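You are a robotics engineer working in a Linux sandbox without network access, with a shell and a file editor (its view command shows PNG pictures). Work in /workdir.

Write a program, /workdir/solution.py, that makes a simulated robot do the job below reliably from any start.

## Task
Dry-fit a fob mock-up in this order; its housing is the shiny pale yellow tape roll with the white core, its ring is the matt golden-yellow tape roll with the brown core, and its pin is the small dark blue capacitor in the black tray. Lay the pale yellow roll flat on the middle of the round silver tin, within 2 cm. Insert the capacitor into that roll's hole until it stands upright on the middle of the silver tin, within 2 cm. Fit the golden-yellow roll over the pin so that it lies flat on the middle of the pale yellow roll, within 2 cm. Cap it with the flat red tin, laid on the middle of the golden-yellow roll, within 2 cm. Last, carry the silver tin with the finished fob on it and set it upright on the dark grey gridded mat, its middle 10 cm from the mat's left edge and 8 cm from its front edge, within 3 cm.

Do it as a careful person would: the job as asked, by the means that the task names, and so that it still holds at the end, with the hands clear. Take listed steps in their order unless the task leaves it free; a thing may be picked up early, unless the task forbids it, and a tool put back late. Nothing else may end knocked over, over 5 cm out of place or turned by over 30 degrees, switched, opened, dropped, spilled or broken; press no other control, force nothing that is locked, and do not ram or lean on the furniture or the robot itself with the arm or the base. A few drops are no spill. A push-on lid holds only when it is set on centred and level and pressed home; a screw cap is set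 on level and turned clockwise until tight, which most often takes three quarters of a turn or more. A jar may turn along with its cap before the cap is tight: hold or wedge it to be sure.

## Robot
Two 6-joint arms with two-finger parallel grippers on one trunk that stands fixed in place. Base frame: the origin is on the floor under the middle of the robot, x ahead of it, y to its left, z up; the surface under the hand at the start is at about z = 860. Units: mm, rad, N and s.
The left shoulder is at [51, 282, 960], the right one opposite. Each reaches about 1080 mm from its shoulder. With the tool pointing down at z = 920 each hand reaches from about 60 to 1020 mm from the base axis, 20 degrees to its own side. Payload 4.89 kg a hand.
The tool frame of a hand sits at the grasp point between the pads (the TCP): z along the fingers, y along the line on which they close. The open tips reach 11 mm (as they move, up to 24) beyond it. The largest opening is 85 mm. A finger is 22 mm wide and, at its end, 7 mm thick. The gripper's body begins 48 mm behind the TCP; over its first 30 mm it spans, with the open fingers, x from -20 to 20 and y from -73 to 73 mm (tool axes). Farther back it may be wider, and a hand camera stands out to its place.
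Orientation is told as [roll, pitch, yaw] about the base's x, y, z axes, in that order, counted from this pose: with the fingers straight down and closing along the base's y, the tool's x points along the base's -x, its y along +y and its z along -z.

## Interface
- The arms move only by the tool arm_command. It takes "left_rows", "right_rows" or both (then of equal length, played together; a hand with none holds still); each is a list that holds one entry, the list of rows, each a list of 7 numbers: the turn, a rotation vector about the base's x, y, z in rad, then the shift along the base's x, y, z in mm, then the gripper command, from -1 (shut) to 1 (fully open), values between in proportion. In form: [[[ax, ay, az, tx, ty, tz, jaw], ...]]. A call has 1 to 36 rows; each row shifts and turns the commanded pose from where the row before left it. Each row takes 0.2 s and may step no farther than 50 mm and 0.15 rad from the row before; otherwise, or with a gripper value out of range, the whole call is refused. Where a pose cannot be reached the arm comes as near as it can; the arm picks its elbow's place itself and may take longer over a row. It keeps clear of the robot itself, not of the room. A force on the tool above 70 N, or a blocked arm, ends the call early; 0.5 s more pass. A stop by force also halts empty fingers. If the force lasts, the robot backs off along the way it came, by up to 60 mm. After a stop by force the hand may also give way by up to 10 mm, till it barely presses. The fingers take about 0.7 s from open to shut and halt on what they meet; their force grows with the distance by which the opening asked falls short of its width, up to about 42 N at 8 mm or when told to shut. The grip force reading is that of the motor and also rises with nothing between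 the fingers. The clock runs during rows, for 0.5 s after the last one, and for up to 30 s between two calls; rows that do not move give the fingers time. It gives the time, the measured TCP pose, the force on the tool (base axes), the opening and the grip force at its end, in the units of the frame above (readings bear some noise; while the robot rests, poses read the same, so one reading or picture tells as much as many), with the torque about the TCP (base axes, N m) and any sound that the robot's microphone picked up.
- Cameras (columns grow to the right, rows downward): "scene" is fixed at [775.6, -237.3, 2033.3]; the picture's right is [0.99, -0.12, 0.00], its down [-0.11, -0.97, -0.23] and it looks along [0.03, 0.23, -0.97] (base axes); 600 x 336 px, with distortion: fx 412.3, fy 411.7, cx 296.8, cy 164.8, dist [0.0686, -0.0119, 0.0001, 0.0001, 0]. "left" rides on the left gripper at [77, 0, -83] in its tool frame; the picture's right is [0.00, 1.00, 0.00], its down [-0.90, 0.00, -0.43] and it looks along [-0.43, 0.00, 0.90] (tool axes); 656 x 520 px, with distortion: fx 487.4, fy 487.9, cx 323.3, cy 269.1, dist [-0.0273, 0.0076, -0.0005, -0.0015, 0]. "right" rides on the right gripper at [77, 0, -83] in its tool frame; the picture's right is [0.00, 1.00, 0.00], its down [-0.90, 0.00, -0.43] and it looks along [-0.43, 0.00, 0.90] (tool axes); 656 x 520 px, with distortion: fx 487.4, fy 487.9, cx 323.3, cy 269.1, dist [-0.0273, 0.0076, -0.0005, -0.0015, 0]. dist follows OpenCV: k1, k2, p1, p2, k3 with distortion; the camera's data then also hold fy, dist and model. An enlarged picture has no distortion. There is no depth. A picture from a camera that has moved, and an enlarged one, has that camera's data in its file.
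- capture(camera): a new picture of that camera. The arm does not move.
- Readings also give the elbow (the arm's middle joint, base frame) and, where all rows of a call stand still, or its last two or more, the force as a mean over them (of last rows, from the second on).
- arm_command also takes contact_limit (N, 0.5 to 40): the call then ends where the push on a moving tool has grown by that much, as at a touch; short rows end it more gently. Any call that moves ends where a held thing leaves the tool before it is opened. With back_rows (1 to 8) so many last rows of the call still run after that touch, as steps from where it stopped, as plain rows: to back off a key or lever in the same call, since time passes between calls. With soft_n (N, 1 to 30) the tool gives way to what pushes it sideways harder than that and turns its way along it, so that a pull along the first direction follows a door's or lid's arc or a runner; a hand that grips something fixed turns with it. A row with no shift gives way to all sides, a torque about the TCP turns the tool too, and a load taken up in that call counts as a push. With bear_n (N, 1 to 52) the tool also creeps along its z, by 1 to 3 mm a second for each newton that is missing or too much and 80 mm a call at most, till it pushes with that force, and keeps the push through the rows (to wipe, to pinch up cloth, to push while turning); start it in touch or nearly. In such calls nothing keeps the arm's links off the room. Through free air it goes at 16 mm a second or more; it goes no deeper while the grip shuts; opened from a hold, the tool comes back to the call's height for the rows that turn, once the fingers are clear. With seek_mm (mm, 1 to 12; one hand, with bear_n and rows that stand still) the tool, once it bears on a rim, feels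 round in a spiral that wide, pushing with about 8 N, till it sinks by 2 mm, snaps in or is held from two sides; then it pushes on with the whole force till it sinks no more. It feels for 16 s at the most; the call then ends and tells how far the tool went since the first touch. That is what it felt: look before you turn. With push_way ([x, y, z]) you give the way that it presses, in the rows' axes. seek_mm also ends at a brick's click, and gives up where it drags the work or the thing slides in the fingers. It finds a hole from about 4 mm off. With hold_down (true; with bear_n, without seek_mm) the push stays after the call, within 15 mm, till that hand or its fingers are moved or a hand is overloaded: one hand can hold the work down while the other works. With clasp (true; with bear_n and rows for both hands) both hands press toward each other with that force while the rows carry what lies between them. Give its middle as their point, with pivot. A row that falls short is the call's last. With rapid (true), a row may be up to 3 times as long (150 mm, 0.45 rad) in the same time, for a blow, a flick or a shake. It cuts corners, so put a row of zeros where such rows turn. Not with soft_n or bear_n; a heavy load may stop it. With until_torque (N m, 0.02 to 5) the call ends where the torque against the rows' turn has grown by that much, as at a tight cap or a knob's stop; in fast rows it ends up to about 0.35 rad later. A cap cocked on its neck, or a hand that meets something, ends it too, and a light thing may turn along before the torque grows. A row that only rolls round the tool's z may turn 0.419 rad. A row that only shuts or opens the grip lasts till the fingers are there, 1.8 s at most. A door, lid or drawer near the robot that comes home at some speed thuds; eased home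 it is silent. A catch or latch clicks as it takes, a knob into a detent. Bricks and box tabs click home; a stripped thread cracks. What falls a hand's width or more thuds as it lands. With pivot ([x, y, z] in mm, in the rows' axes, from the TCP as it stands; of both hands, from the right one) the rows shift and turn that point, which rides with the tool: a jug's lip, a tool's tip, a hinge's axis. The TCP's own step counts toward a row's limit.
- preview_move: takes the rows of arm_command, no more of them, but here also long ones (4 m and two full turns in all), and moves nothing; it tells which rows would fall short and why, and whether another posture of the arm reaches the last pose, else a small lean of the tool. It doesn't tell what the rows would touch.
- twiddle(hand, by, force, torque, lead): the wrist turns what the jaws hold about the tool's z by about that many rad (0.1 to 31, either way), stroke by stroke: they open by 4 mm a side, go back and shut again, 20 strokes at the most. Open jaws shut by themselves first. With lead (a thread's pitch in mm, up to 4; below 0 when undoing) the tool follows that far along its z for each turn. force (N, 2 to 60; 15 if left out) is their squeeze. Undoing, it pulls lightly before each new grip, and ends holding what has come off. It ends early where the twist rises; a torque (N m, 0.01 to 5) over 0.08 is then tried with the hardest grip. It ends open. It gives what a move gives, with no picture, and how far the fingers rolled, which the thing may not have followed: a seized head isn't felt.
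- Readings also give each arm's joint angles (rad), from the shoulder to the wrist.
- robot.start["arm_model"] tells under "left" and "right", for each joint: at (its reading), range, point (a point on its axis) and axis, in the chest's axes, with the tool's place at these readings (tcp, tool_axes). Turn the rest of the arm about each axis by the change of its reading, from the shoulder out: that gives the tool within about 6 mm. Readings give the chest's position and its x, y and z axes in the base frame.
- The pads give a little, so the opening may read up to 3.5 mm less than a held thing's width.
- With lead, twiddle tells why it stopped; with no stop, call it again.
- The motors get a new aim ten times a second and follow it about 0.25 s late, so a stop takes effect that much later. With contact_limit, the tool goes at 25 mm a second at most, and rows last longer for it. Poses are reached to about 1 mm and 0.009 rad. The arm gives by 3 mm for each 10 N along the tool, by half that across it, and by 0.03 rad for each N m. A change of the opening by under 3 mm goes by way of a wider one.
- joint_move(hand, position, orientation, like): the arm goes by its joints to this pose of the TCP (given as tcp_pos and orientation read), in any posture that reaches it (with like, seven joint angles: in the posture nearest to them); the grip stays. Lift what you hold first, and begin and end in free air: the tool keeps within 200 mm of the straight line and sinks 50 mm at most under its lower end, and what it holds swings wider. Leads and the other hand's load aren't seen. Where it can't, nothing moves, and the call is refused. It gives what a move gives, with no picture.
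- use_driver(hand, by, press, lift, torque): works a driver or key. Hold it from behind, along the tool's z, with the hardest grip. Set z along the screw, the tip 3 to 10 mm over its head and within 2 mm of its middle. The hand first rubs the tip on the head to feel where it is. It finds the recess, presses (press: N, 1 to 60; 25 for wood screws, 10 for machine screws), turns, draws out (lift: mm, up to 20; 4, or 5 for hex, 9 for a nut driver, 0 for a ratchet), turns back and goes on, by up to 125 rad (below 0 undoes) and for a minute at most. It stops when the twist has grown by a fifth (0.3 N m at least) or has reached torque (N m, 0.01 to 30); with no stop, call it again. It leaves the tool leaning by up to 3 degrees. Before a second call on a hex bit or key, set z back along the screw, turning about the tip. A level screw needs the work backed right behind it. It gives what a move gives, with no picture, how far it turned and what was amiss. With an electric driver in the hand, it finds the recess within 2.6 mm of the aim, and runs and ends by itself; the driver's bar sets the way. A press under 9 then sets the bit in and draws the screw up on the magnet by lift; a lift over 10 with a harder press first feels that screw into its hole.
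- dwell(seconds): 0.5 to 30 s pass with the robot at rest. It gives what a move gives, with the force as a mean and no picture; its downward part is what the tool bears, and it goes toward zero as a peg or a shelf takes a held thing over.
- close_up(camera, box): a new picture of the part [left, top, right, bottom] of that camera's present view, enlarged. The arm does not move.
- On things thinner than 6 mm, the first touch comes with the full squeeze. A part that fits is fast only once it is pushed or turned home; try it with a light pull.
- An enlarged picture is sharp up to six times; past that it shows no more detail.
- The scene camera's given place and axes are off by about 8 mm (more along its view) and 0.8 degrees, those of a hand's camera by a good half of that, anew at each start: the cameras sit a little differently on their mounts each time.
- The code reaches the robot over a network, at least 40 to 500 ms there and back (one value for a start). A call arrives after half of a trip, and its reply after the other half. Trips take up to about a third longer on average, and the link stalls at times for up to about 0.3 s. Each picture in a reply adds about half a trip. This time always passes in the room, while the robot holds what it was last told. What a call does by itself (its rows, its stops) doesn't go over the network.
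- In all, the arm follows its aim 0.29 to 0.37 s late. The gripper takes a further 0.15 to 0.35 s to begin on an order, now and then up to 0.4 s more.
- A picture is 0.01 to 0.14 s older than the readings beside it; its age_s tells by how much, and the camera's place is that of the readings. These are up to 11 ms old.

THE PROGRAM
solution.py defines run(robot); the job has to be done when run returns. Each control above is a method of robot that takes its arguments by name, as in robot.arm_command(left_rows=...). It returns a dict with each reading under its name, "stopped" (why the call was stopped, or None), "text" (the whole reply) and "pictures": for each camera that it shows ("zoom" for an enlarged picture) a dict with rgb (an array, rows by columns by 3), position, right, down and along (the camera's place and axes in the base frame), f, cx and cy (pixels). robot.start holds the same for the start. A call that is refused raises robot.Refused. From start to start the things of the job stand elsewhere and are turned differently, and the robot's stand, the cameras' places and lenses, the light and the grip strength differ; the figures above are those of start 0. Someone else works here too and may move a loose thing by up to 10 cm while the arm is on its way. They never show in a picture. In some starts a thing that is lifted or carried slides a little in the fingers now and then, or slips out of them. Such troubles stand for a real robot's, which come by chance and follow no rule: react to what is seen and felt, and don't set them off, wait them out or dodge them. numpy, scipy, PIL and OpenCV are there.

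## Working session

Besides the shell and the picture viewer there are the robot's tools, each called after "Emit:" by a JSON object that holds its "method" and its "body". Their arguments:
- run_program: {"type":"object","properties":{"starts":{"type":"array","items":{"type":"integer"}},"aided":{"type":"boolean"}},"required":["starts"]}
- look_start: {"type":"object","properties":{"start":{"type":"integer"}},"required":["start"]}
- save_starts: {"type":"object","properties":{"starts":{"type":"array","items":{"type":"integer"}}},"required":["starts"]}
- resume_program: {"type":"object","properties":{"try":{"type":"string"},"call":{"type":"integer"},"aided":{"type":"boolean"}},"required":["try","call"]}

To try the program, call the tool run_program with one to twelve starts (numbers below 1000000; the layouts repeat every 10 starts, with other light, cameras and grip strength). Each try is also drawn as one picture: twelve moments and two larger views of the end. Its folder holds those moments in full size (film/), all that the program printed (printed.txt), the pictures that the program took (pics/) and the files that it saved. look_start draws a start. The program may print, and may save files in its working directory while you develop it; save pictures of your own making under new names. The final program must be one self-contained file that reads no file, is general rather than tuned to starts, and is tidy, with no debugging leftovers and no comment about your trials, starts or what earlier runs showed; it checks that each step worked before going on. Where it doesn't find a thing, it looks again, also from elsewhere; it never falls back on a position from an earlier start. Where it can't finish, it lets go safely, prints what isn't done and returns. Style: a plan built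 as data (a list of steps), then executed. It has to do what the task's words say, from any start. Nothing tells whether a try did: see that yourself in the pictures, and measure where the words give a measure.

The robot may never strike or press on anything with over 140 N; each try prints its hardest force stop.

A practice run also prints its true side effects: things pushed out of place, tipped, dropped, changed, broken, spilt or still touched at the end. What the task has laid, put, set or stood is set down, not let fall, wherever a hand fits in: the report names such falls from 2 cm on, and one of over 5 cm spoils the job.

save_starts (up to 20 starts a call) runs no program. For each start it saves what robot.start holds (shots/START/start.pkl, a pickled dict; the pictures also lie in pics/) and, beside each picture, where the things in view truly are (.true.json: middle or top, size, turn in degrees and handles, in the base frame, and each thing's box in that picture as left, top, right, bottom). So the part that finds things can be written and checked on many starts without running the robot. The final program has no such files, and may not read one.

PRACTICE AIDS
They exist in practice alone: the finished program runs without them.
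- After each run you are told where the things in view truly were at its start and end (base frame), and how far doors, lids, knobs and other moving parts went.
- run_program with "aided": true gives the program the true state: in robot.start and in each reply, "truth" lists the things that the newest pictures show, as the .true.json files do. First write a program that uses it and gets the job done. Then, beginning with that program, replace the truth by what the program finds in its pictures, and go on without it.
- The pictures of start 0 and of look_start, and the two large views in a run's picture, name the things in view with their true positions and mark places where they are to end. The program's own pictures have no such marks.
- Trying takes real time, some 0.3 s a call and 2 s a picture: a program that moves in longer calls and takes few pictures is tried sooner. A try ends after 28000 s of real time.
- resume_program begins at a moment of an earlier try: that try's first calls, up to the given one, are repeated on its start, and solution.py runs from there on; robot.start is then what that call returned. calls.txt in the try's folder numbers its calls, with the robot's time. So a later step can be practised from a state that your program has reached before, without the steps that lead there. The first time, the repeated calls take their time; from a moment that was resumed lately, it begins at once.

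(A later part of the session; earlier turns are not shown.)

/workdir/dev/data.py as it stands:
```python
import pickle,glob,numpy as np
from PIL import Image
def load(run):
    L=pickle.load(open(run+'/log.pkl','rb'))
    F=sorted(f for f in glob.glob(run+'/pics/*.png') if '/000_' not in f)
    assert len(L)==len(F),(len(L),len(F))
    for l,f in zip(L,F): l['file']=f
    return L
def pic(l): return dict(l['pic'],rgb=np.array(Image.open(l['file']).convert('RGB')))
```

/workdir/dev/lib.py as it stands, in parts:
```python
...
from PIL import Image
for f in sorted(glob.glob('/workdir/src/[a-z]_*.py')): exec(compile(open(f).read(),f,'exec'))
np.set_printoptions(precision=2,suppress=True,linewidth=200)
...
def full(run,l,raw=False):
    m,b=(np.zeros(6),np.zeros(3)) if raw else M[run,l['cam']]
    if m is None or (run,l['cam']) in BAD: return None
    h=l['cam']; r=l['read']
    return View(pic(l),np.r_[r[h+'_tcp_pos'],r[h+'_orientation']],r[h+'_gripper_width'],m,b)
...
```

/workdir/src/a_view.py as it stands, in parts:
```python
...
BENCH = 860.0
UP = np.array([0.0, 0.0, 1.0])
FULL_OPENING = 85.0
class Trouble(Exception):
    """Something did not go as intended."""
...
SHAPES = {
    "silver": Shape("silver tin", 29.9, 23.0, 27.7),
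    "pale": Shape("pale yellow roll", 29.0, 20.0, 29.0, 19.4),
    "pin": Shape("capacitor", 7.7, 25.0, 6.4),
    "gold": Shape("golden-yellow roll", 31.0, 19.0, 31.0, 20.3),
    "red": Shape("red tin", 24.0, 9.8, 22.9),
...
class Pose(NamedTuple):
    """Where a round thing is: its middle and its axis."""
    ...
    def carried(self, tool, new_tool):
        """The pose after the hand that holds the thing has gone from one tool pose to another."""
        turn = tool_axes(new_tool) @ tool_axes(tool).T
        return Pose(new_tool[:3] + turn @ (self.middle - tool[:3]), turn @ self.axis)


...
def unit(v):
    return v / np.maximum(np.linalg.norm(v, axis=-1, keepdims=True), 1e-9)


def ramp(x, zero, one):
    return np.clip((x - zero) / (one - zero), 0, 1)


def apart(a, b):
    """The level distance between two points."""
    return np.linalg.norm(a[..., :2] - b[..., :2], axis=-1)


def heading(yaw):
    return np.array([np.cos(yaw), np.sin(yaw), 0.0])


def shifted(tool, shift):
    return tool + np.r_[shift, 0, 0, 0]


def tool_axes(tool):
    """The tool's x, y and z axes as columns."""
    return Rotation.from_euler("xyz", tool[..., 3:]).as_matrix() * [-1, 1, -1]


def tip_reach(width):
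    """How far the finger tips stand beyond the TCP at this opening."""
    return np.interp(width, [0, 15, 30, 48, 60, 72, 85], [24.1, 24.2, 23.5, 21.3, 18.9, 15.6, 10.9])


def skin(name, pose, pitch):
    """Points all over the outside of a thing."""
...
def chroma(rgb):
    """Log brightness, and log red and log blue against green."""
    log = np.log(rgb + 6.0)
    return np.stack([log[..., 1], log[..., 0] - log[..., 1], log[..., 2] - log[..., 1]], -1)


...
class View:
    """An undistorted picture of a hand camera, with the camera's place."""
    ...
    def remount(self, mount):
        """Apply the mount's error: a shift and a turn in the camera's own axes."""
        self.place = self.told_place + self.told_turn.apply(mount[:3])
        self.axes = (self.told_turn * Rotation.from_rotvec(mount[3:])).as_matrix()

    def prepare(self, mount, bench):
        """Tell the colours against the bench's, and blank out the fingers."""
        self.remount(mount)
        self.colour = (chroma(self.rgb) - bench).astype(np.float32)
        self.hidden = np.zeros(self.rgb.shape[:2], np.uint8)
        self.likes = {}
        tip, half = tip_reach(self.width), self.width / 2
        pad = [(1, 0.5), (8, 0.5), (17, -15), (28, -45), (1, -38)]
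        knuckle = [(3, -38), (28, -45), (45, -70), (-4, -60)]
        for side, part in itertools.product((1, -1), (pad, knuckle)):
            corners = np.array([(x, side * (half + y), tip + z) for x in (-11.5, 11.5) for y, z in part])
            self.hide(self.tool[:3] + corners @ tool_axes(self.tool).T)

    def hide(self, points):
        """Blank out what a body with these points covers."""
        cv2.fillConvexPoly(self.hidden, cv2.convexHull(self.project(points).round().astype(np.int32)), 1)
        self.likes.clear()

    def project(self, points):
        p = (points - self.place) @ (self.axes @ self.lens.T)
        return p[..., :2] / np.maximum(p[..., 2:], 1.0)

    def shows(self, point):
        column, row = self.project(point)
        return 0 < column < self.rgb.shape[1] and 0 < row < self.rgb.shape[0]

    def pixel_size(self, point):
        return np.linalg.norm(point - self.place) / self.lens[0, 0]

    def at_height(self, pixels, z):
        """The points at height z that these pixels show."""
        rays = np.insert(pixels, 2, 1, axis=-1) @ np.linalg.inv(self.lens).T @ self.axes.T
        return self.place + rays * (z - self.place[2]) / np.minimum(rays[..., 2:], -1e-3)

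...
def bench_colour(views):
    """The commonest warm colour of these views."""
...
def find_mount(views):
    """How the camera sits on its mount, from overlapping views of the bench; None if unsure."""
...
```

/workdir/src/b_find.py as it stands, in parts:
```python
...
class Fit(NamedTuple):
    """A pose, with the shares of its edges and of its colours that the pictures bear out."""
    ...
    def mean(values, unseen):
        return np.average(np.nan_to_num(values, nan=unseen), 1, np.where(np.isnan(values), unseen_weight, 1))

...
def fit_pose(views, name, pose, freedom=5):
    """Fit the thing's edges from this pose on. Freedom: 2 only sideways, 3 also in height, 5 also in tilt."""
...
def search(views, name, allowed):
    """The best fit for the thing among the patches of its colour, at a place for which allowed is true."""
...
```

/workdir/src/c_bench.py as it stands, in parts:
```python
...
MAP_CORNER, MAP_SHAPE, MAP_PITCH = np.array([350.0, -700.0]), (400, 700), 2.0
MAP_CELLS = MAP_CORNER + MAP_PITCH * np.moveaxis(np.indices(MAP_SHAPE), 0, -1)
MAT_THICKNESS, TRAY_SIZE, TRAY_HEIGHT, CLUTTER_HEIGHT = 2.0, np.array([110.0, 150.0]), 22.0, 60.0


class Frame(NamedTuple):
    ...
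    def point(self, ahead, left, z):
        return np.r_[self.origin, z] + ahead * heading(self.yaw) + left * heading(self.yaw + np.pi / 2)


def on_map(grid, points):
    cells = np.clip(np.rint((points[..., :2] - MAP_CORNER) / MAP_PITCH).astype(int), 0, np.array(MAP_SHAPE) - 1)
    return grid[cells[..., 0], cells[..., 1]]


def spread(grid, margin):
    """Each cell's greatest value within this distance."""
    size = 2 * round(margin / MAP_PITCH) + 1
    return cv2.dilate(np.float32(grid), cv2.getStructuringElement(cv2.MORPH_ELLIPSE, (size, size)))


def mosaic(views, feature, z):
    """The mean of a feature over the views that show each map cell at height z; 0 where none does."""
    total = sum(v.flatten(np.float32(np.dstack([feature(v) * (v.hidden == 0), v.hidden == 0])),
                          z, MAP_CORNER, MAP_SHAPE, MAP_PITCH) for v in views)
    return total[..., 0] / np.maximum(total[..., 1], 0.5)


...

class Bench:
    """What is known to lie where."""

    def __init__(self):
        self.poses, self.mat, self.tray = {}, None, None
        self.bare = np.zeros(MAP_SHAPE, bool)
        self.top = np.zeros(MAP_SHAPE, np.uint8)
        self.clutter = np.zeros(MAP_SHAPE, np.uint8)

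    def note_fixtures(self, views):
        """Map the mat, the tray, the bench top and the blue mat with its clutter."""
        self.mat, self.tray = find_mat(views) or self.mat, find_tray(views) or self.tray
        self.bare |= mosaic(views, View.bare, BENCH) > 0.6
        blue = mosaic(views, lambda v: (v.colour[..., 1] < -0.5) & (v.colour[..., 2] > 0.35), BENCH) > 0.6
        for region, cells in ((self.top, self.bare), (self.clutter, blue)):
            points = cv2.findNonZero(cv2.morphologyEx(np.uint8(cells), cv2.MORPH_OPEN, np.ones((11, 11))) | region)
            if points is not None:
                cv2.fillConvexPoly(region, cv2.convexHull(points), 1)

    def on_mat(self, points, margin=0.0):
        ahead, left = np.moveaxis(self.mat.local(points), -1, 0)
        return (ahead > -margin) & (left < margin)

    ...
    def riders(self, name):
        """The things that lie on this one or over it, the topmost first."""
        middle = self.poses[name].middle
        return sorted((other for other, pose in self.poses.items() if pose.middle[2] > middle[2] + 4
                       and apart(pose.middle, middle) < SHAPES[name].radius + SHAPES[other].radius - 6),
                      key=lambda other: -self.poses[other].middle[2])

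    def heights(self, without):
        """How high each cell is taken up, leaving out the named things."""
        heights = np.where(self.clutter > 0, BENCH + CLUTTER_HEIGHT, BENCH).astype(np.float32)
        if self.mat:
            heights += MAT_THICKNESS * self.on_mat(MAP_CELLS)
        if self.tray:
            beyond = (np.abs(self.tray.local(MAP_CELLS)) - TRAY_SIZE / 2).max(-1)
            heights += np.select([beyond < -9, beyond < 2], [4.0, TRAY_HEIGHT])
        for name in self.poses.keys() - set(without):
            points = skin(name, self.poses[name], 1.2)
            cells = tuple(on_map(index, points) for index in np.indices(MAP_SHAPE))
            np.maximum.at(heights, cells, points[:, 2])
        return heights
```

View /tmp/m.png

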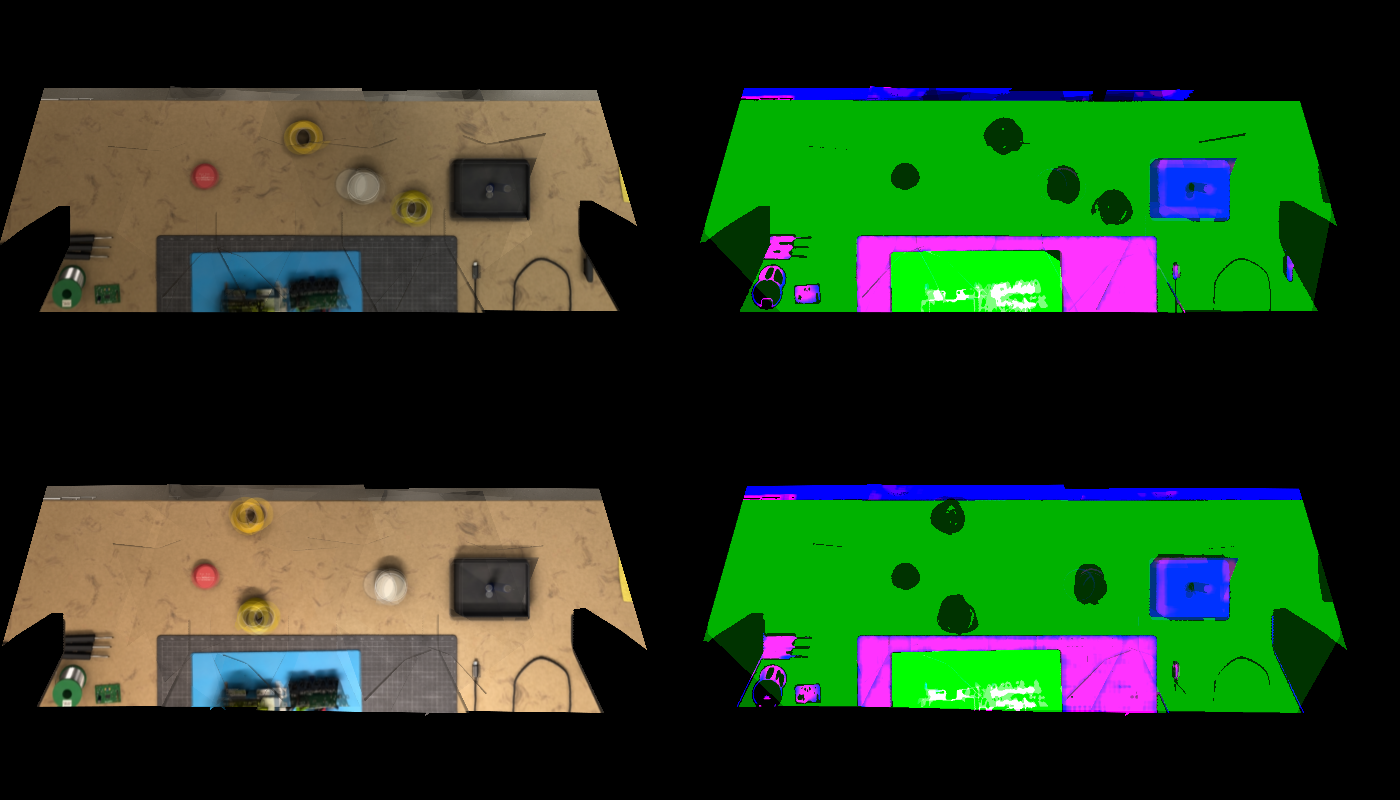

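```bash
cd /workdir && python3 - <<'EOF'
s=open('src/a_view.py').read()
a=s.index('    def prepare('); b=s.index('    def project(')
s=s[:a]+'''    def prepare(self, mount, bench):
        """Apply a calibration: the mount's error and the bench's colour, against which colours are told."""
        self.remount(mount)
        self.colour = (chroma(self.rgb) - bench).astype(np.float32)
        self.blank_out(self.fingers())

    def fingers(self):
        """The corners of each finger's pad and knuckle."""
        tip, half = tip_reach(self.width), self.width / 2
        pad = [(0, 1), (8, 1), (17, -15), (28, -45), (0, -38)]
        knuckle = [(2, -38), (28, -45), (45, -70), (-4, -60)]
        parts = [[(x, side * (half + y), tip + z) for x in (-12, 12) for y, z in part]
                 for side in (1, -1) for part in (pad, knuckle)]
        return [self.tool[:3] + part @ tool_axes(self.tool).T for part in parts]

    def blank_out(self, bodies):
        """Ignore just those pixels that these bodies (each a set of points) cover."""
        self.hidden, self.likes = np.zeros(self.rgb.shape[:2], np.uint8), {}
        for points in bodies:
            cv2.fillConvexPoly(self.hidden, cv2.convexHull(self.project(points).round().astype(np.int32)), 1)

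'''+s[b:]
open('src/a_view.py','w').write(s)

s=open('src/b_find.py').read()
s+='''

def locate(view, name, pose):
    """Where the thing is, provided that it rests as in this pose, only shifted sideways; else None."""
    def rests_alike(fit):
        rise, lean = fit.pose.middle[2] - pose.middle[2], fit.pose.axis @ pose.axis
        return abs(rise) < (9 if name == "pin" else 4) and lean > np.cos(np.radians(20 if name == "pin" else 10))

    found = fit_pose([view], name, pose)
    if not (found.good and rests_alike(found)):
        found = search([view], name, lambda point: apart(point, pose.middle) < 150)
    if not (found.good and rests_alike(found)):
        return None
    middle = view.at_height(view.project(found.pose.middle), pose.middle[2])
    return fit_pose([view], name, Pose(middle, pose.axis), 2).pose


def locate_held(view, name, pose, freedom=5):
    """The best fit for a thing between the fingers, which may have slid a little from this pose."""
    view.blank_out([])
    ahead, across, _ = tool_axes(view.tool).T
    best = Fit(pose)
    for tilt, forth, down in itertools.product((0, 0.25, -0.25)[:freedom - 2], (0, 4, -4), (0, 4, 8, -4)):
        if best.edges < 0.8 or not best.good:
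            guess = Pose(pose.middle + forth * unit(ahead * [1, 1, 0]) - down * UP,
                         Rotation.from_rotvec(tilt * across).apply(pose.axis))
            best = max(best, fit_pose([view], name, guess, freedom), key=lambda fit: fit.merit)
    return best
'''
open('src/b_find.py','w').write(s)

s=open('src/c_bench.py').read()
s=s.replace('''        self.bare |= mosaic(views, View.bare, BENCH) > 0.6
''','''        self.bare |= cv2.medianBlur(mosaic(views, View.bare, BENCH), 5) > 0.6
''').replace("np.where(self.clutter > 0, BENCH","np.where(cv2.erode(self.clutter, np.ones((21, 21))), BENCH")
s=s.replace('''    def on_mat(self''','''    def note_things(self, views):
        """Bring the poses up to date with these views; a thing that isn't where it was is forgotten."""
        before, self.poses, unsure = self.poses, {}, {}
        for name in SHAPES:
            fit = search(views, name, self.may_hold_thing)
            if fit.merit > 2.5:
                self.poses[name] = settled(views, name, fit.pose)
            else:
                unsure[name] = fit
        for name, fit in reversed(unsure.items()):
            pose = self.hidden_pose(name, before.get(name))
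            if not pose and not fit.good:
                for view in views:
                    view.blank_out(view.fingers() + [skin(*other, 4.0) for other in self.poses.items()])
                fit = search(views, name, self.may_hold_thing)
            if not pose and name in before and not any(v.shows(before[name].middle, 45) for v in views):
                pose = before[name]
            if pose or fit.good:
                self.poses[name] = pose or settled(views, name, fit.pose)

    def hidden_pose(self, name, last):
        """Where an unseen thing must be, to judge by those that rest on it; None if nothing tells."""
        height = SHAPES[name].height
        for other, pose in self.poses.items():
            if last and apart(pose.middle, last.middle) < 22 and self.foot(other) > last.middle[2] + height / 2 - 3:
                return last
        upper = {"silver": "pale", "pale": "gold", "gold": "red", "pin": "red" if last else None}.get(name)
        if upper in self.poses and self.poses[upper].tilt < 1 and abs(self.foot(upper) - STACKED[upper]) < 4:
            return upright(name, np.r_[self.poses[upper].middle[:2], self.foot(upper) - STACKED[upper] + STACKED[name]])
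        return None

    def on_mat(self''')
s=s.replace('''class Bench:''','''def upright(name, foot):
    return Pose(foot + SHAPES[name].height / 2 * UP)


def settled(views, name, pose):
    """A pose that is nearly upright is taken to be upright."""
    if pose.tilt > (12 if name == "pin" else 5):
        return pose
    return fit_pose([v for v in views if v.shows(pose.middle)] or views, name, Pose(pose.middle), 3).pose


class Bench:''')
s=s.replace('''22.0, 60.0
''','''22.0, 60.0
STACKED = {"silver": BENCH, "pale": BENCH + 23, "pin": BENCH + 23, "gold": BENCH + 43, "red": BENCH + 62}
''')
s+='''
    def free_spot(self, name):
        """A place near the thing, on the bare bench, that has room around it and that both arms reach."""
        free = self.bare & (self.heights([]) <= BENCH)
        room = cv2.distanceTransform(np.uint8(free), cv2.DIST_L2, 5) * MAP_PITCH
        reach = np.maximum(*(apart(MAP_CELLS, SHOULDER * [1, side, 1]) for side in (1, -1)))
        merit = room.clip(0, 65) - 0.05 * apart(MAP_CELLS, self.poses[name].middle) - (reach - 830).clip(0)
        return np.r_[MAP_CELLS[np.unravel_index(merit.argmax(), MAP_SHAPE)], BENCH]

    def shift(self, name, by):
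        """Note that the thing has been shifted, along with whatever it is stacked with."""
        middle = self.poses[name].middle
        for other, pose in self.poses.items():
            if other == name or (apart(pose.middle, middle) < 22 and np.linalg.norm(by) > 3):
                self.poses[other] = Pose(pose.middle + by, pose.axis)
'''
open('src/c_bench.py','w').write(s)
s=open('src/a_view.py').read()
s=s.replace('''    def shows(self, point):
        column, row = self.project(point)
        return 0 < column < self.rgb.shape[1] and 0 < row < self.rgb.shape[0]
''','''    def shows(self, point, margin=0.0):
        """Whether the point is in the picture, with this much (mm) around it."""
        pixel, edge = self.project(point), margin / self.pixel_size(point)
        return (pixel > edge).all() and (pixel + edge < self.rgb.shape[1::-1]).all()
''')
open('src/a_view.py','w').write(s)
EOF
cat > src/d_arm.py <<'EOF'


# ---------------------------------------------------------------------------- arms and the room they need

SHOULDER = np.array([60.0, 420.0, 960.0])  # where the left arm's first two axes meet
HOVER = 60.0
HAND_BODY = np.array(
    list(itertools.product((-20, 0, 20), np.linspace(-73, 73, 11), (-48, -63, -78)))
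    + list(itertools.product((55, 77, 100), (-22, 0, 22), (-70, -88, -106)))
    + [(40 * np.cos(a), 40 * np.sin(a), z) for a in np.arange(12) * np.pi / 6 for z in range(-80, -250, -20)])


def finger_points(width, opening):
    """Points, in the tool's axes, of the room that the fingers sweep between these two openings."""
    return np.array([(x, side * y, tip_reach(width) - back) for side in (1, -1) for x in np.linspace(-11, 11, 6)
                     for back, thick in ((0, 7), (8, 11), (15, 15), (30, 21), (45, 26))
                     for y in np.linspace(width / 2 + 3, opening / 2 + thick, 4)])


def strain(side, tools):
    """For each tool pose: by how much the arm is short of full stretch, and its wrist clear of the bench."""
    axes = tool_axes(tools)
    ahead, along = -axes[..., 0], axes[..., 2]
    wrist = tools[:, :3] - 242 * along - SHOULDER * [1, side, 1]
    azimuth = np.arctan2(wrist[:, 1], wrist[:, 0]) + side * np.arcsin(133.3 / np.hypot(*wrist[:, :2].T).clip(134))
    out = np.stack([np.cos(azimuth), np.sin(azimuth), 0 * azimuth], -1)
    link = unit(np.cross(along, np.cross(UP, out)))
    forearm = wrist - 100 * link
    twist = np.arccos((link * ahead).sum(1).clip(-1, 1))
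    spare = 806 - np.hypot((forearm * out).sum(1), forearm[:, 2])
    return (np.where((twist < 2.9) & (abs(tools[:, 5] - azimuth) < 2.8), spare, -1),
            forearm[:, 2] + SHOULDER[2] - BENCH - 90)


class Room:
    """The room that there is over a map of heights."""

    def __init__(self, heights):
        self.heights = {margin: spread(heights, margin) for margin in (2, 6, 14)}

    def gaps(self, tools, points, floor=BENCH):
        """For each side margin and tool pose: how far these points of the tool are above all else."""
        points = tools[:, None, :3] + points @ tool_axes(tools).swapaxes(1, 2)
        return [(points[..., 2] - on_map(h, points).clip(floor)).min(1) for h in self.heights.values()]

    def awkwardness(self, side, tools, width, opening):
        """A cost for bringing the hand straight down into each tool pose; infinite where it can't be."""
        tight, near, wide = self.gaps(tools, finger_points(width, opening))
        body = self.gaps(tools, HAND_BODY)[-1]
        spare, wrist = strain(side, tools)
        spare = np.minimum(spare, strain(side, shifted(tools, HOVER * UP))[0])
        cost = 30 * (near < 1) + 10 * (wide < 1) + 10 * (ramp(body, 10, 0) + ramp(spare, 20, 0) + ramp(wrist, 25, 0))
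        return np.where((tight > 1) & (body > 1) & (spare > 0) & (wrist > 0), cost, np.inf)

    def arch(self, side, tools, points, floor, stride):
        """A path through these tool poses, raised so that the tool's points keep clear of all else."""
        path = np.concatenate([np.linspace(a, b, 2 + int(max(apart(a, b) / stride, abs(a - b)[3:].sum() / 0.12)))
                               for a, b in zip(tools, tools[1:])])
        needed = path[:, 2] + np.maximum(15 - self.gaps(path, points, floor)[-1], -strain(side, path)[1]).clip(0)
        index = np.arange(len(path))
        path[:, 2] = (needed - 0.5 * stride * (abs(index[:, None] - index) - 1).clip(0)).max(1)
        return path


class Arm:
    """One arm with its gripper and its camera. Every move starts from the measured pose."""

    def __init__(self, robot, name):
        self.robot, self.name, self.side = robot, name, 1 if name == "left" else -1
        self.home = np.array([430.0, 400.0 * self.side, BENCH + 240, 0, 0, 0])
        self.opening, self.holding = FULL_OPENING, False
        self.mount, self.bench_colour = np.zeros(6), np.zeros(3)
        self.read(robot.start)

    def read(self, reply):
        self.tool = np.r_[reply[self.name + "_tcp_pos"], reply[self.name + "_orientation"]]
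        self.width = reply[self.name + "_gripper_width"]

    def follow(self, path, stride=48.0, **options):
        """Go through these tool poses; returns why the arm was stopped, or None."""
        poses = [self.tool]
        for tool in path:
            change = tool - poses[-1]
            count = 1 + int(max(np.linalg.norm(change[:3]) / stride, np.abs(change[3:]).sum() / 0.14))
            poses += list(np.linspace(poses[-1], tool, count + 1)[1:])
        poses = np.array(poses)
        turns = Rotation.from_euler("xyz", poses[:, 3:])
        jaw = np.full(len(poses) - 1, 2 * self.opening / FULL_OPENING - 1)
        rows = np.c_[(turns[1:] * turns[:-1].inv()).as_rotvec(), np.diff(poses[:, :3], axis=0), jaw].tolist()
        for first in range(0, len(rows), 36):
            reply = self.robot.arm_command(**{self.name + "_rows": [rows[first:first + 36]]}, **options)
            self.read(reply)
            if reply["stopped"]:
                return reply["stopped"]
        return None

    def go(self, path, stride=48.0, **options):
        stopped = self.follow(path, stride, **options)
        if stopped:
            raise Trouble(f"the {self.name} arm was stopped: {stopped}")

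    def descend(self, tool):
        """Feel the way down to this tool pose and take up what the arm falls short of it."""
        self.go([tool], 5.0, contact_limit=6)
        for _ in range(2):
            if abs(self.tool[2] - tool[2]) > 0.5 or apart(self.tool, tool) > 1.3:
                self.go([tool], 5.0, contact_limit=6)

    def rise(self, height):
        self.follow([shifted(self.tool, height * UP)], 15.0)

    def grip(self, opening):
        self.opening = min(opening, FULL_OPENING)
        self.follow([self.tool])

    def look(self):
        picture = self.robot.capture(camera=self.name)["pictures"][self.name]
        return View(picture, self.tool, self.width, self.mount, self.bench_colour)

    def calibrate(self, views):
        """Calibrate the camera from these views of it, and correct them; returns whether that worked."""
        self.bench_colour = bench_colour(views)
        for view in views:
            view.prepare(np.zeros(6), self.bench_colour)
        mount = find_mount(views)
        self.mount = self.mount if mount is None else mount
        for view in views:
            view.prepare(self.mount, self.bench_colour)
        return mount is not None


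# ---------------------------------------------------------------------------- choosing grips and routes

class Grip(NamedTuple):
    cost: float
    arm: Arm
    tool: np.ndarray
    width: float
    opening: float


def tool_at(tips, width, lean, yaw):
    """The tool pose that puts the middle of the finger tips at this point."""
    return np.r_[tips + tip_reach(width) * (np.sin(lean) * heading(yaw) + np.cos(lean) * UP), 0, lean, yaw]


def holds_on(name, pose):
    """Ways to hold the thing, whatever is around it: (width, tool pose, cost)."""
    width = 2 * (SHAPES[name].disc if name == "red" else SHAPES[name].radius)
    if name == "silver":  # from the side, under the fob that rides on it
        for lean, yaw in itertools.product(np.radians((66, 60, 54)), np.radians(range(-150, 151, 6))):
            tips = pose.middle + (2 + 11 * np.sin(lean) - SHAPES[name].height / 2) * UP - 8 * heading(yaw)
            yield width, tool_at(tips, width, lean, yaw), -150 * lean
        return
    yaws = np.radians(range(-120, 121, 15))
    if pose.tilt > 1:
        yaws = (np.arctan2(pose.axis[1], pose.axis[0]) + np.array([np.pi, 0])) % (2 * np.pi) - np.pi
    # How far the tips pass the middle: the capacitor is held high, to go into the hole, the red tin by its lid.
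    deepest = {"pin": 3.0 if pose.tilt > 1 else -4.5, "red": -0.2}.get(name, 6.0)
    for yaw, lean, short in itertools.product(yaws, np.radians(range(-36, 70, 6)), (0, 2.5)):
        backward = np.sin(lean) * heading(yaw) + np.cos(lean) * UP
        askew = np.sqrt(max(0, 1 - (backward @ pose.axis) ** 2))
        depth = deepest - short - (0 if name == "pin" else 5 * askew)
        if (pose.tilt > 1 or lean <= 0) and (name != "red" or depth > -2.8):
            yield (width, tool_at(pose.middle - depth * backward, width, lean, yaw),
                   80 * askew + 15 * abs(lean) + 6 * abs(yaw) + 15 * short)
    if name == "pin" and pose.tilt > 70:  # by its ends, if it lies against something
        for yaw in (yaws + 1.5 * np.pi) % (2 * np.pi) - np.pi:
            yield 29.0, tool_at(pose.middle + 2 * pose.axis - 5 * UP, 29.0, 0, yaw), 200


def grips(arms, room, name, pose):
    """The grips on the thing that have room and are in reach, the best first."""
    found = []
    for width, holds in itertools.groupby(holds_on(name, pose), key=lambda hold: hold[0]):
        _, tools, costs = map(np.array, zip(*holds))
        for arm, (play, extra) in itertools.product(arms, ((25, 0), (8, 100 if name == "silver" else 25))):
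            opening = min(width + play, FULL_OPENING)
            total = costs + extra + room.awkwardness(arm.side, tools, width, opening) + apart(arm.tool, tools) / 100
            found += [Grip(cost, arm, tool, width, opening) for cost, tool in zip(total, tools) if cost < np.inf]
    return sorted(found, key=lambda grip: grip.cost)


def route(room, grip, name, held, target, via):
    """A path that brings the held thing over its target, and the tool pose that sets it down; or None."""
    lying = target.tilt > 45
    own_axis = held.axis
    if name != "pin" and held.tilt > 45 and held.axis @ tool_axes(grip.tool)[:, 2] > 0:
        own_axis = -held.axis
    wanted = unit(own_axis * [1, 1, 0]) if lying else UP
    righting = Rotation.from_rotvec(unit(np.cross(own_axis, wanted)) * np.arccos(np.clip(own_axis @ wanted, -1, 1)))
    swings = np.radians(range(-180, 180, 5))
    turns = Rotation.from_rotvec(swings[:, None] * UP) * righting
    tools = np.c_[target.middle + turns.apply(grip.tool[:3] - held.middle),
                  (turns * Rotation.from_euler("xyz", grip.tool[3:])).as_euler("xyz")]
    sink = 8 if name == "pin" and target.middle[2] > STACKED["pin"] else 0  # the fingers stop on the roll
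    costs = (room.awkwardness(grip.arm.side, shifted(tools, sink * UP), grip.width, release(name, grip))
             + 6 * abs(swings) + 100 * lying * (1 - turns.apply(own_axis) @ target.axis))
    load = (skin(name, held, 8.0) - grip.tool[:3]) @ tool_axes(grip.tool)
    points = np.concatenate([load, finger_points(grip.width, grip.width), HAND_BODY])
    for tool in tools[np.argsort(costs)][:min(5, np.isfinite(costs).sum())]:
        corners = [grip.tool] + [shifted(tool, point - target.middle) for point in via] + [tool]
        path = room.arch(grip.arm.side, corners, points, BENCH + (5 if name == "silver" else 20), 20.0)
        if (strain(grip.arm.side, path)[0] > 0).all():
            return path, tool
    return None


def release(name, grip):
    """The opening with which the thing is let go."""
    return min(grip.width + {"pin": 6, "silver": 25}.get(name, 16), FULL_OPENING)
EOF
cat > src/e_job.py <<'EOF'


# ---------------------------------------------------------------------------- looking and handling

# Overlapping views of the bench within reach, for each hand: x, y, height over the bench, yaw in degrees.
SWEEP = {"right": [(620, -420, 240, 0), (700, -330, 180, 70), (620, -170, 240, 0), (700, -200, 160, -70)],
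         "left": [(620, 300, 240, 0), (700, 230, 180, -70), (620, 30, 240, 0), (700, 100, 160, 70)]}


class Worker:
    """Both arms at the bench; one of them works at a time."""

    def __init__(self, robot):
        self.arms = [Arm(robot, name) for name in SWEEP]
        self.bench = Bench()
        self.focus = None

    def travel(self, arm, tool, opening=FULL_OPENING):
        """Bring the empty hand to this tool pose, with the other one out of its way."""
        room = Room(self.bench.heights([]))
        points = np.concatenate([finger_points(0, FULL_OPENING), HAND_BODY])
        others = [(other, other.home) for other in self.arms if other is not arm and apart(other.tool, other.home) > 10]
        arm.opening = opening
        for mover, end in others + [(arm, tool)]:
            path = room.arch(mover.side, [mover.tool, end], points, BENCH + 40, 40.0)
            mover.go([*path, path[-1]])

    def look_at(self, point, height, yaw=0.0, past=-30.0):
        """A view of the point, from as near to it as either arm comes."""
        wanted = np.r_[point[:2] + past * heading(yaw)[:2], BENCH + height, 0, 0, yaw]
        for back, arm in itertools.product(range(0, 600, 20), sorted(self.arms, key=lambda a: apart(a.tool, point))):
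            tool = shifted(wanted, back * unit((arm.home[:3] - point) * [1, 1, 0]))
            if strain(arm.side, tool[None])[0] > 5:
                self.travel(arm, tool)
                return arm.look()
        raise Trouble("no arm can look there")

    def look_around(self, point):
        """See anew what lies near this point, from three sides."""
        views = [self.look_at(point, 160, yaw, past) for yaw, past in ((-1.1, -40), (1.1, -40), (0, 35))]
        self.bench.note_fixtures(views)
        self.bench.note_things(views)

    def sweep(self, wanted):
        """Look over the whole bench, from other places too if need be, till the wanted things are found."""
        seen = {arm: [] for arm in self.arms}
        for offset in ((0, 0, 0), (70, 40, 30), (-60, -60, -20)):
            views, calibrated = [], True
            for arm in self.arms:
                for x, y, height, yaw in SWEEP[arm.name]:
                    self.travel(arm, shifted(np.array([x, y, BENCH + height, 0, 0, np.radians(yaw)]), offset))
                    views.append(arm.look())
                    seen[arm].append(views[-1])
                calibrated &= arm.mount.any() or arm.calibrate(seen[arm])
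            if calibrated:
                self.bench.note_fixtures(views)
                self.bench.note_things(views)
                if self.bench.mat and all(name in self.bench.poses for name in wanted):
                    return True
        return False

    def where(self, name):
        if name not in self.bench.poses and not self.sweep([name]):
            raise Lost(f"the {SHAPES[name].words} is not to be found")
        return self.bench.poses[name]

    def track(self, view, name):
        """Note where the thing now is, by what lies uppermost on it; returns how it has shifted."""
        top = (self.bench.riders(name) + [name])[0] if name == "silver" else name
        pose = locate(view, top, self.bench.poses[top])
        if not pose:
            raise Trouble(f"the {SHAPES[top].words} is not seen where it should be")
        shift = pose.middle - self.bench.poses[top].middle
        self.bench.shift(top, shift)
        return shift

    def load(self, name):
        """The thing and what goes along with it."""
        return [name] + (self.bench.riders(name) if name == "silver" else [])

    def choose(self, name, foot, via):
        """A grip, and where it takes the thing: to this foot if it can, else to a free spot on the way."""
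        pose, spot = self.bench.poses[name], self.bench.free_spot(name)
        room = Room(self.bench.heights(self.load(name)))
        targets = [(upright(name, foot), via)] if foot is not None else []
        targets.append((upright(name, spot), []))
        if name == "pin" and pose.tilt > 30:  # laid with its top toward the robot, it can be stood up
            targets.append((Pose(spot + SHAPES[name].radius * UP, heading(np.pi)), []))
        options = grips(self.arms, room, name, pose)
        options = sorted((grip for arm in self.arms for grip in [g for g in options if g.arm is arm][:40]),
                         key=lambda grip: grip.cost)
        for (target, corners), grip in itertools.product(targets, options):
            if route(room, grip, name, pose, target, corners):
                return grip, target, corners
        return None

    def take(self, name, foot, via):
        """Close the fingers on the thing, following it if it is moved meanwhile; None if there is no way."""
        for _ in range(6):
            self.focus = self.bench.poses[name].middle
            choice = self.choose(name, foot, via)
            if not choice:
                return None
            _, arm, tool, width, opening = choice[0]
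            self.travel(arm, shifted(tool, HOVER * UP), opening)
            shift = self.track(arm.look(), name)
            if np.linalg.norm(shift) > 3:
                continue
            arm.descend(shifted(tool, shift))
            if np.linalg.norm(self.track(arm.look(), name)) > 3:
                arm.rise(HOVER)
                continue
            arm.grip(width - 2.5)
            if name != "red":  # a hard squeeze could pop its lid
                arm.grip(0)
            if abs(arm.width - width) > 4.5:
                raise Trouble(f"the fingers did not close on the {SHAPES[name].words}")
            arm.holding = True
            return choice
        raise Trouble(f"the {SHAPES[name].words} does not keep still")

    def bear(self, arm, name, path, **options):
        """Carry the held thing along this path and note where that takes it; returns why it was stopped."""
        load, start = self.load(name), arm.tool
        stopped = arm.follow(path, **options)
        for thing in load:
            self.bench.poses[thing] = self.bench.poses[thing].carried(start, arm.tool)
        self.focus = self.bench.poses[name].middle
        return stopped

    def check_hold(self, grip, name):
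        """See that the thing is still held, and how it sits in the fingers; returns the view."""
        poses, view = self.bench.poses, grip.arm.look()
        if grip.arm.width < grip.width - (1.8 if name == "red" else 5):
            grip.arm.holding = False
            raise Trouble(f"the {SHAPES[name].words} has slipped out of the fingers")
        if name == "silver":
            top = (self.bench.riders(name) + [name])[0]
            fit = locate_held(view, top, poses[top], 3)
            if not fit.good or np.linalg.norm(fit.pose.middle - poses[top].middle) > 11:
                raise Trouble("the silver tin or the fob on it has shifted in the fingers")
            return view
        fit = locate_held(view, name, poses[name])
        if fit.good:
            askew = fit.pose.axis @ poses[name].axis < np.cos(np.radians(2 if SHAPES[name].core else 6))
            poses[name] = Pose(fit.pose.middle, fit.pose.axis if askew else poses[name].axis)
        return view

    def check_base(self, view, name, base):
        """See, past the held thing, whether its base is still there; returns how that has shifted."""
        view.blank_out(view.fingers() + [skin(name, self.bench.poses[name], 3.0)])
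        fit = fit_pose([view], base, self.bench.poses[base], 2)
        if fit.good and apart(fit.pose.middle, self.bench.poses[base].middle) < 3:
            return np.zeros(3)
        return self.track(view, base)

    def bring(self, grip, name, target, via=(), base=None):
        """Carry the held thing to its target, set it down and draw the hand up."""
        arm, poses = grip.arm, self.bench.poses
        for attempt in range(8):
            room = Room(self.bench.heights(self.load(name)))
            way = route(room, grip._replace(tool=arm.tool), name, poses[name], target, () if attempt else via)
            if not way:
                raise Trouble(f"the {SHAPES[name].words} cannot be brought to its place in this grip")
            path, rest = way
            if attempt and apart(arm.tool, rest) < 3 and np.abs(arm.tool - rest)[3:].max() < 0.1:
                self.bear(arm, name, [np.r_[rest[:2], arm.tool[2], rest[3:]], shifted(rest, -8 * UP)],
                          stride=2.0, contact_limit=3)
                if arm.tool[2] - rest[2] < {"pin": 9, "silver": 12}.get(name, 4):
                    arm.grip(release(name, grip))
                    arm.holding = False
                    for thing in self.load(name)[::-1]:
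                        axis = UP if poses[thing].tilt < 10 else poses[thing].axis
                        poses[thing] = Pose(poses[thing].middle + (target.middle - poses[name].middle) * UP, axis)
                    arm.rise(HOVER)
                    return
                path = path[-1:]
            legs = np.array_split(path, (len(path) + 1) // 2) if name == "silver" else (path[:1], path[1:])
            for leg in legs if attempt == 0 else [path]:
                stopped = self.bear(arm, name, leg, stride=12.0 if len(leg) < 3 else 24.0)
                view = self.check_hold(grip, name)
                if stopped:
                    raise Trouble(f"the {SHAPES[name].words} was stopped on its way: {stopped}")
            if base:
                target = Pose(target.middle + self.check_base(view, name, base), target.axis)
        raise Trouble(f"the {SHAPES[name].words} does not go down into its place")

    def move(self, name, foot=None, via=(), base=None, clear_way=True):
        """Set the thing upright with its foot here, over its base; else take it a stage nearer to that.

        With no foot given it is set aside on a free spot.
        """
        origin = self.where(name).middle
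        taken = self.take(name, foot, via)
        if not taken:
            near = [(apart(pose.middle, origin), other) for other, pose in self.bench.poses.items()
                    if other not in self.load(name) + ["silver"] and apart(pose.middle, origin) < 90]
            if not (near and clear_way):
                raise Trouble(f"no hand can get at the {SHAPES[name].words}")
            return self.move(min(near)[1], clear_way=False)
        grip, target, corners = taken
        direct = foot is not None and apart(target.middle, foot) < 0.01
        try:
            self.bring(grip, name, target, corners, base if direct else None)
        except Trouble:
            if grip.arm.holding and direct and name != "silver":
                self.bring(grip, name, upright(name, self.bench.free_spot(name)))
                self.focus = foot
            raise
        if name == "silver" or target.tilt > 1:
            self.look_around(target.middle)
        else:
            self.track(self.look_at(target.middle, target.middle[2] - BENCH + 85, grip.arm.tool[5], 10), name)
        if foot is None:
            self.look_around(origin)

    def let_go(self):
        """Set down whatever is held, right where it is, and draw the hands up."""
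        for arm in self.arms:
            if arm.holding:
                lowest = Room(np.full(MAP_SHAPE, BENCH)).gaps(arm.tool[None], finger_points(arm.width, arm.width))[0][0]
                arm.follow([shifted(arm.tool, -lowest * UP)], 2.0, contact_limit=3)
                arm.holding = False
            if arm.tool[2] < BENCH + 130:
                arm.grip(max(arm.opening, arm.width + 20))
                arm.rise(BENCH + 130 - arm.tool[2])

    def retire(self):
        self.let_go()
        self.travel(self.arms[0], self.arms[0].home)


class Lost(Exception):
    """A thing is nowhere to be seen."""


# ---------------------------------------------------------------------------- the plan

class Step(NamedTuple):
    """A thing is to stand upright on its base: within limit of its place in the end, within aim when set."""
    words: str
    action: Callable
    thing: str
    base: str
    limit: float
    aim: float
    centred_on: tuple = ()
    from_front_and_left: tuple = ()

    def place(self, bench):
        if self.base == "mat":
            return bench.mat.point(self.from_front_and_left[0], -self.from_front_and_left[1], BENCH + MAT_THICKNESS)
        return bench.poses[self.base].middle + SHAPES[self.base].height / 2 * UP

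    def holds(self, bench, within):
        if self.thing not in bench.poses or not (bench.mat if self.base == "mat" else self.base in bench.poses):
            return False
        pose, place = bench.poses[self.thing], self.place(bench)
        return pose.tilt < 8 and apart(pose.middle, place) < within and abs(bench.foot(self.thing) - place[2]) < 6


def fit_part(worker, step):
    """Add the step's part to the fob, once all that doesn't yet belong there is off it."""
    bench, tin = worker.bench, worker.where("silver")
    if bench.on_mat(tin.middle, SHAPES["silver"].radius):
        return worker.move("silver")
    fitted = [earlier.thing for earlier in PLAN[:PLAN.index(step) + 1]]
    in_the_way = bench.riders("silver") + (bench.riders(step.thing) if step.thing in bench.poses else [])
    for name in in_the_way:
        if name not in fitted + ["silver"]:
            return worker.move(name)
    worker.where(step.thing)
    if all(name in bench.poses for name in (step.base, *step.centred_on)):
        middle = np.mean([bench.poses[name].middle for name in step.centred_on], 0)
        worker.move(step.thing, np.r_[middle[:2], step.place(bench)[2]], base=step.centred_on[0])


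def carry_tin(worker, step):
    """Carry the tin with the fob to its place, coming onto the mat over its front edge."""
    bench = worker.bench
    bench.note_fixtures([worker.look_at(bench.mat.point(0, 0, BENCH), 240, past=-110)])
    place, tin = step.place(bench), bench.poses["silver"].middle
    gate = upright("silver", place).middle - (step.from_front_and_left[0] + 40) * heading(bench.mat.yaw)
    try:
        worker.move("silver", place, [] if bench.on_mat(tin, 45) and apart(tin, place) < 130 else [gate])
    except Trouble:
        if any(arm.holding for arm in worker.arms):  # after a jolt the pin has to be seen again
            bench.poses.pop("pin", None)
        raise


PLAN = [
    Step("lay the pale yellow roll on the silver tin", fit_part, "pale", "silver", 20, 7, ("silver",)),
    Step("stand the capacitor in that roll's hole", fit_part, "pin", "silver", 20, 15, ("pale",)),
    Step("fit the golden-yellow roll over the pin", fit_part, "gold", "pale", 20, 7, ("pale", "pin")),
    Step("cap the fob with the red tin", fit_part, "red", "gold", 20, 8, ("gold",)),
    Step("carry the silver tin to the mat", carry_tin, "silver", "mat", 30, 20, from_front_and_left=(80, 100)),
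]
MOST_MOVES, MOST_TROUBLES = 40, 12


def undone(bench):
    """The steps that don't hold, with a margin for the error of measuring."""
    return [step for step in PLAN if not step.holds(bench, step.limit - 4)]


def execute(worker):
    """Work on the first step that doesn't hold, until all do."""
    if not worker.sweep(SHAPES) and not worker.bench.mat:
        raise Lost("the bench with the gridded mat is not to be made out")
    troubles, rattled = 0, False
    for _ in range(MOST_MOVES):
        try:
            if rattled:
                worker.let_go()
                worker.look_around(worker.focus)
                rattled = False
            if not undone(worker.bench):
                return
            step = next(step for step in PLAN if not step.holds(worker.bench, step.aim))
            print("Step:", step.words)
            step.action(worker, step)
        except Trouble as trouble:
            print("Trouble:", trouble)
            troubles, rattled = troubles + 1, worker.focus is not None
            if troubles == MOST_TROUBLES:
                return


def run(robot):
    worker = Worker(robot)
    try:
        execute(worker)
    except (Lost, Trouble, robot.Refused) as reason:
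        print("Giving up:", reason)
    try:
        worker.retire()
    except (Trouble, robot.Refused) as reason:
        print("The hands could not be drawn fully back:", reason)
    left = undone(worker.bench)
    print("Not done: " + "; ".join(step.words for step in left) if left else "All steps are done.")
EOF
cat > dev/wrap.py <<'EOF'


# ======== development wrapper
import pickle, contextlib, traceback, time, sys
np.set_printoptions(precision=1, suppress=True, linewidth=200)
_N=dict(pale='heat tape roll',silver='alcohol pad tin',pin='capacitor',gold='insulating tape',red='flux tin',lid='flux tin lid',mat='gridded bench mat',tray='antistatic tray')
_T={}; _log=[]; _last={}; _S=dict(calls=0)
class _Proxy:
    def __init__(s,r): s.r=r; s.start=r.start; s.Refused=r.Refused; s.note(r.start)
    def note(s,r):
        for t in r.get('truth',[]):
            for k,n in _N.items():
                if t['name']==n:
                    _T[k]=t; v=(t['centre'],t['tilt'])
                    if _last.get(k)!=v: print('        truth',k,*v); _last[k]=v
    def capture(s,**k):
        _S['calls']+=1; r=s.r.capture(**k); s.note(r); _S['pic']=dict(r['pictures'][k['camera']],rgb=None); return r
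    def arm_command(s,**k):
        _S['calls']+=1; r=s.r.arm_command(**k); h='left' if 'left_rows' in k else 'right'
        extra=[e for e in r['text'].split('chest axes')[1].split('\n')[1:] if e.strip()]
        print('   ',_S['calls'],r['clock'],h[0],len(k[h+'_rows'][0]),r[h+'_tcp_pos'],np.degrees(r[h+'_orientation']).round(),'w',r[h+'_gripper_width'],r[h+'_grasp_force'],'F',r[h+'_wrist_force'],(r['stopped'] or '')[:60],*[e[:80] for e in extra if 'heard' in e])
        s.note(r); return r
def _patch():
    g=globals(); look=Arm.look
    def look2(a):
        v=look(a); v.n=len(_log); _log.append(dict(cam=a.name,pic=_S['pic'],tool=a.tool,width=a.width,truth=dict(_T),call=_S['calls'],arm=a)); print('      look',v.n); return v
    Arm.look=look2
    def show(f): return None if f is None or f[0] is None else (f'{f.pose.middle} t{f.pose.tilt:.0f} e{f.edges:.2f} c{f.colours:.2f}' if isinstance(f,Fit) else f'{f.middle} t{f.tilt:.0f}')
    depth=[0]
    for fn in ('fit_pose','search','locate_held'):
        def mk(fn,f):
            def w(v,name,*a):
                depth[0]+=1; r=f(v,name,*a); depth[0]-=1
                if not depth[0]: print('      ',fn,name,a[1:],show(r))
                return r
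            return w
        g[fn]=mk(fn,g[fn])
    nt=Bench.note_things
    def nt2(b,v): nt(b,v); print('  KNOWN',{k:show(p) for k,p in b.poses.items()},'mat',b.mat and b.mat.origin,'tray',b.tray and b.tray.origin)
    Bench.note_things=nt2
    ch=Worker.choose
    def ch2(w,name,*a):
        t=time.process_time(); r=ch(w,name,*a); print('  CHOOSE',name,r and (r[0].arm.name,f'cost {r[0].cost:.0f} {r[0].tool[:3]} {np.degrees(r[0].tool[3:])} open {r[0].opening:.0f} ->',show(r[1])),f'{time.process_time()-t:.1f}s'); return r
    Worker.choose=ch2
    FAULTS
_run=run
def run(robot):
    with open('out.txt','w') as f, contextlib.redirect_stdout(f):
        _S['seed']=int(abs(sum(robot.start['left_tcp_pos'])+sum(robot.start['pictures']['scene']['position']))*10) if 'scene' in robot.start.get('pictures',{}) else 0
        _patch()
        try: _run(_Proxy(robot))
        except Exception: print('CRASH',traceback.format_exc())
    for l in _log: a=l.pop('arm'); l['mount']=a.mount; l['bench']=a.bench_colour
    pickle.dump(_log,open('log.pkl','wb'))
    print(''.join(l[:110].rstrip()+'\n' for l in open('out.txt') if l[0]!=' ' and not l.startswith('Step'))[-500:])
EOF
cat > dev/build.py <<'EOF'
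import glob,sys
core=''.join(open(f).read() for f in sorted(glob.glob('/workdir/src/[a-z]_*.py')))
mode=sys.argv[1] if len(sys.argv)>1 else 'final'
if mode!='final':
    faults=open(f'/workdir/dev/{mode}.py').read().replace('\n','\n    ') if mode!='dev' else 'pass'
    core+=open('/workdir/dev/wrap.py').read().replace('FAULTS',faults)
compile(core,'s','exec'); open('/workdir/solution.py','w').write(core); print(mode,core.count('\n'),'lines')
EOF
cat > /tmp/t.py <<'EOF'
exec(open('/workdir/dev/lib.py').read())
class R: start=pickle.load(open('shots/0/start.pkl','rb'))
for run in sorted(glob.glob('runs/010_*')):
    L=[l for l in load(run) if l['tag']=='survey']; V=[full(run,l) for l in L]
    w=Worker(R); B=w.bench; B.note_fixtures(V); B.note_things(V); o=[]; t=time.time()
    for st in PLAN:
        foot=st.place(B); via=[upright('silver',foot).middle-[120,0,0]] if st.base=='mat' else []
        c=w.choose(st.thing,foot,via)
        if not c: o.append('NONE'); continue
        g,tg,co=c; path,rest=route(Room(B.heights(w.load(st.thing))),g,st.thing,B.poses[st.thing],tg,co)
        o.append(f"{g.arm.name[0]} c{g.cost:.0f} {np.degrees(g.tool[4:]).round()}>{np.degrees(rest[5]):.0f} lift {path[:,2].min()-g.tool[2]:.0f}-{path[:,2].max()-g.tool[2]:.0f}"+('' if apart(tg.middle,foot)<1 else ' RELAY'))
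        B.poses[st.thing]=upright(st.thing,foot)
    print(run[-2:],f'{time.time()-t:.1f}s',' | '.join(o))
EOF
OMP_NUM_THREADS=1 python3 /tmp/t.py; python3 dev/build.py dev
```

```text
10 0.8s l c2 [0. 0.]>0 lift 35-38 | l c2 [0. 0.]>0 lift 31-54 | r c2 [0. 0.]>0 lift 35-63 | r c1 [0. 0.]>0 lift 35-77 | l c-170 [66. 84.]>84 lift 20-21
11 0.7s r c2 [  0. -15.]>-15 lift 35-38 | l c1 [0. 0.]>0 lift 31-54 | r c2 [0. 0.]>0 lift 34-62 | r c1 [0. 0.]>0 lift 35-77 | l c-171 [66. 90.]>90 lift 20-21
12 0.7s r c6 [  0. -30.]>-30 lift 38-38 | l c2 [0. 0.]>0 lift 31-54 | r c1 [0. 0.]>0 lift 35-63 | r c2 [0. 0.]>0 lift 35-77 | l c-170 [66. 54.]>94 lift 20-21
13 0.8s l c2 [0. 0.]>0 lift 35-38 | l c2 [0. 0.]>0 lift 31-54 | r c2 [0. 0.]>0 lift 35-63 | r c2 [0. 0.]>0 lift 35-77 | l c-170 [66. 84.]>84 lift 20-21
14 0.7s r c3 [ 0. 15.]>15 lift 35-38 | l c2 [0. 0.]>0 lift 31-54 | r c1 [0. 0.]>0 lift 34-62 | r c2 [0. 0.]>0 lift 35-77 | l c-170 [66. 54.]>84 lift 20-20
15 0.8s r c2 [0. 0.]>0 lift 36-39 | l c1 [0. 0.]>0 lift 31-54 | r c2 [0. 0.]>0 lift 35-63 | r c1 [0. 0.]>0 lift 35-77 | l c-171 [66. 96.]>96 lift 20-21
16 0.7s r c2 [0. 0.]>0 lift 35-38 | l c2 [0. 0.]>0 lift 31-54 | r c0 [0. 0.]>0 lift 35-63 | r c1 [0. 0.]>0 lift 35-77 | l c-170 [66. 60.]>85 lift 20-21
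19 0.8s r c1 [0. 0.]>0 lift 35-38 | l c2 [0. 0.]>0 lift 31-54 | r c2 [0. 0.]>0 lift 34-62 | r c2 [0. 0.]>0 lift 35-77 | l c-170 [66. 54.]>84 lift 20-21
dev 1287 lines
```

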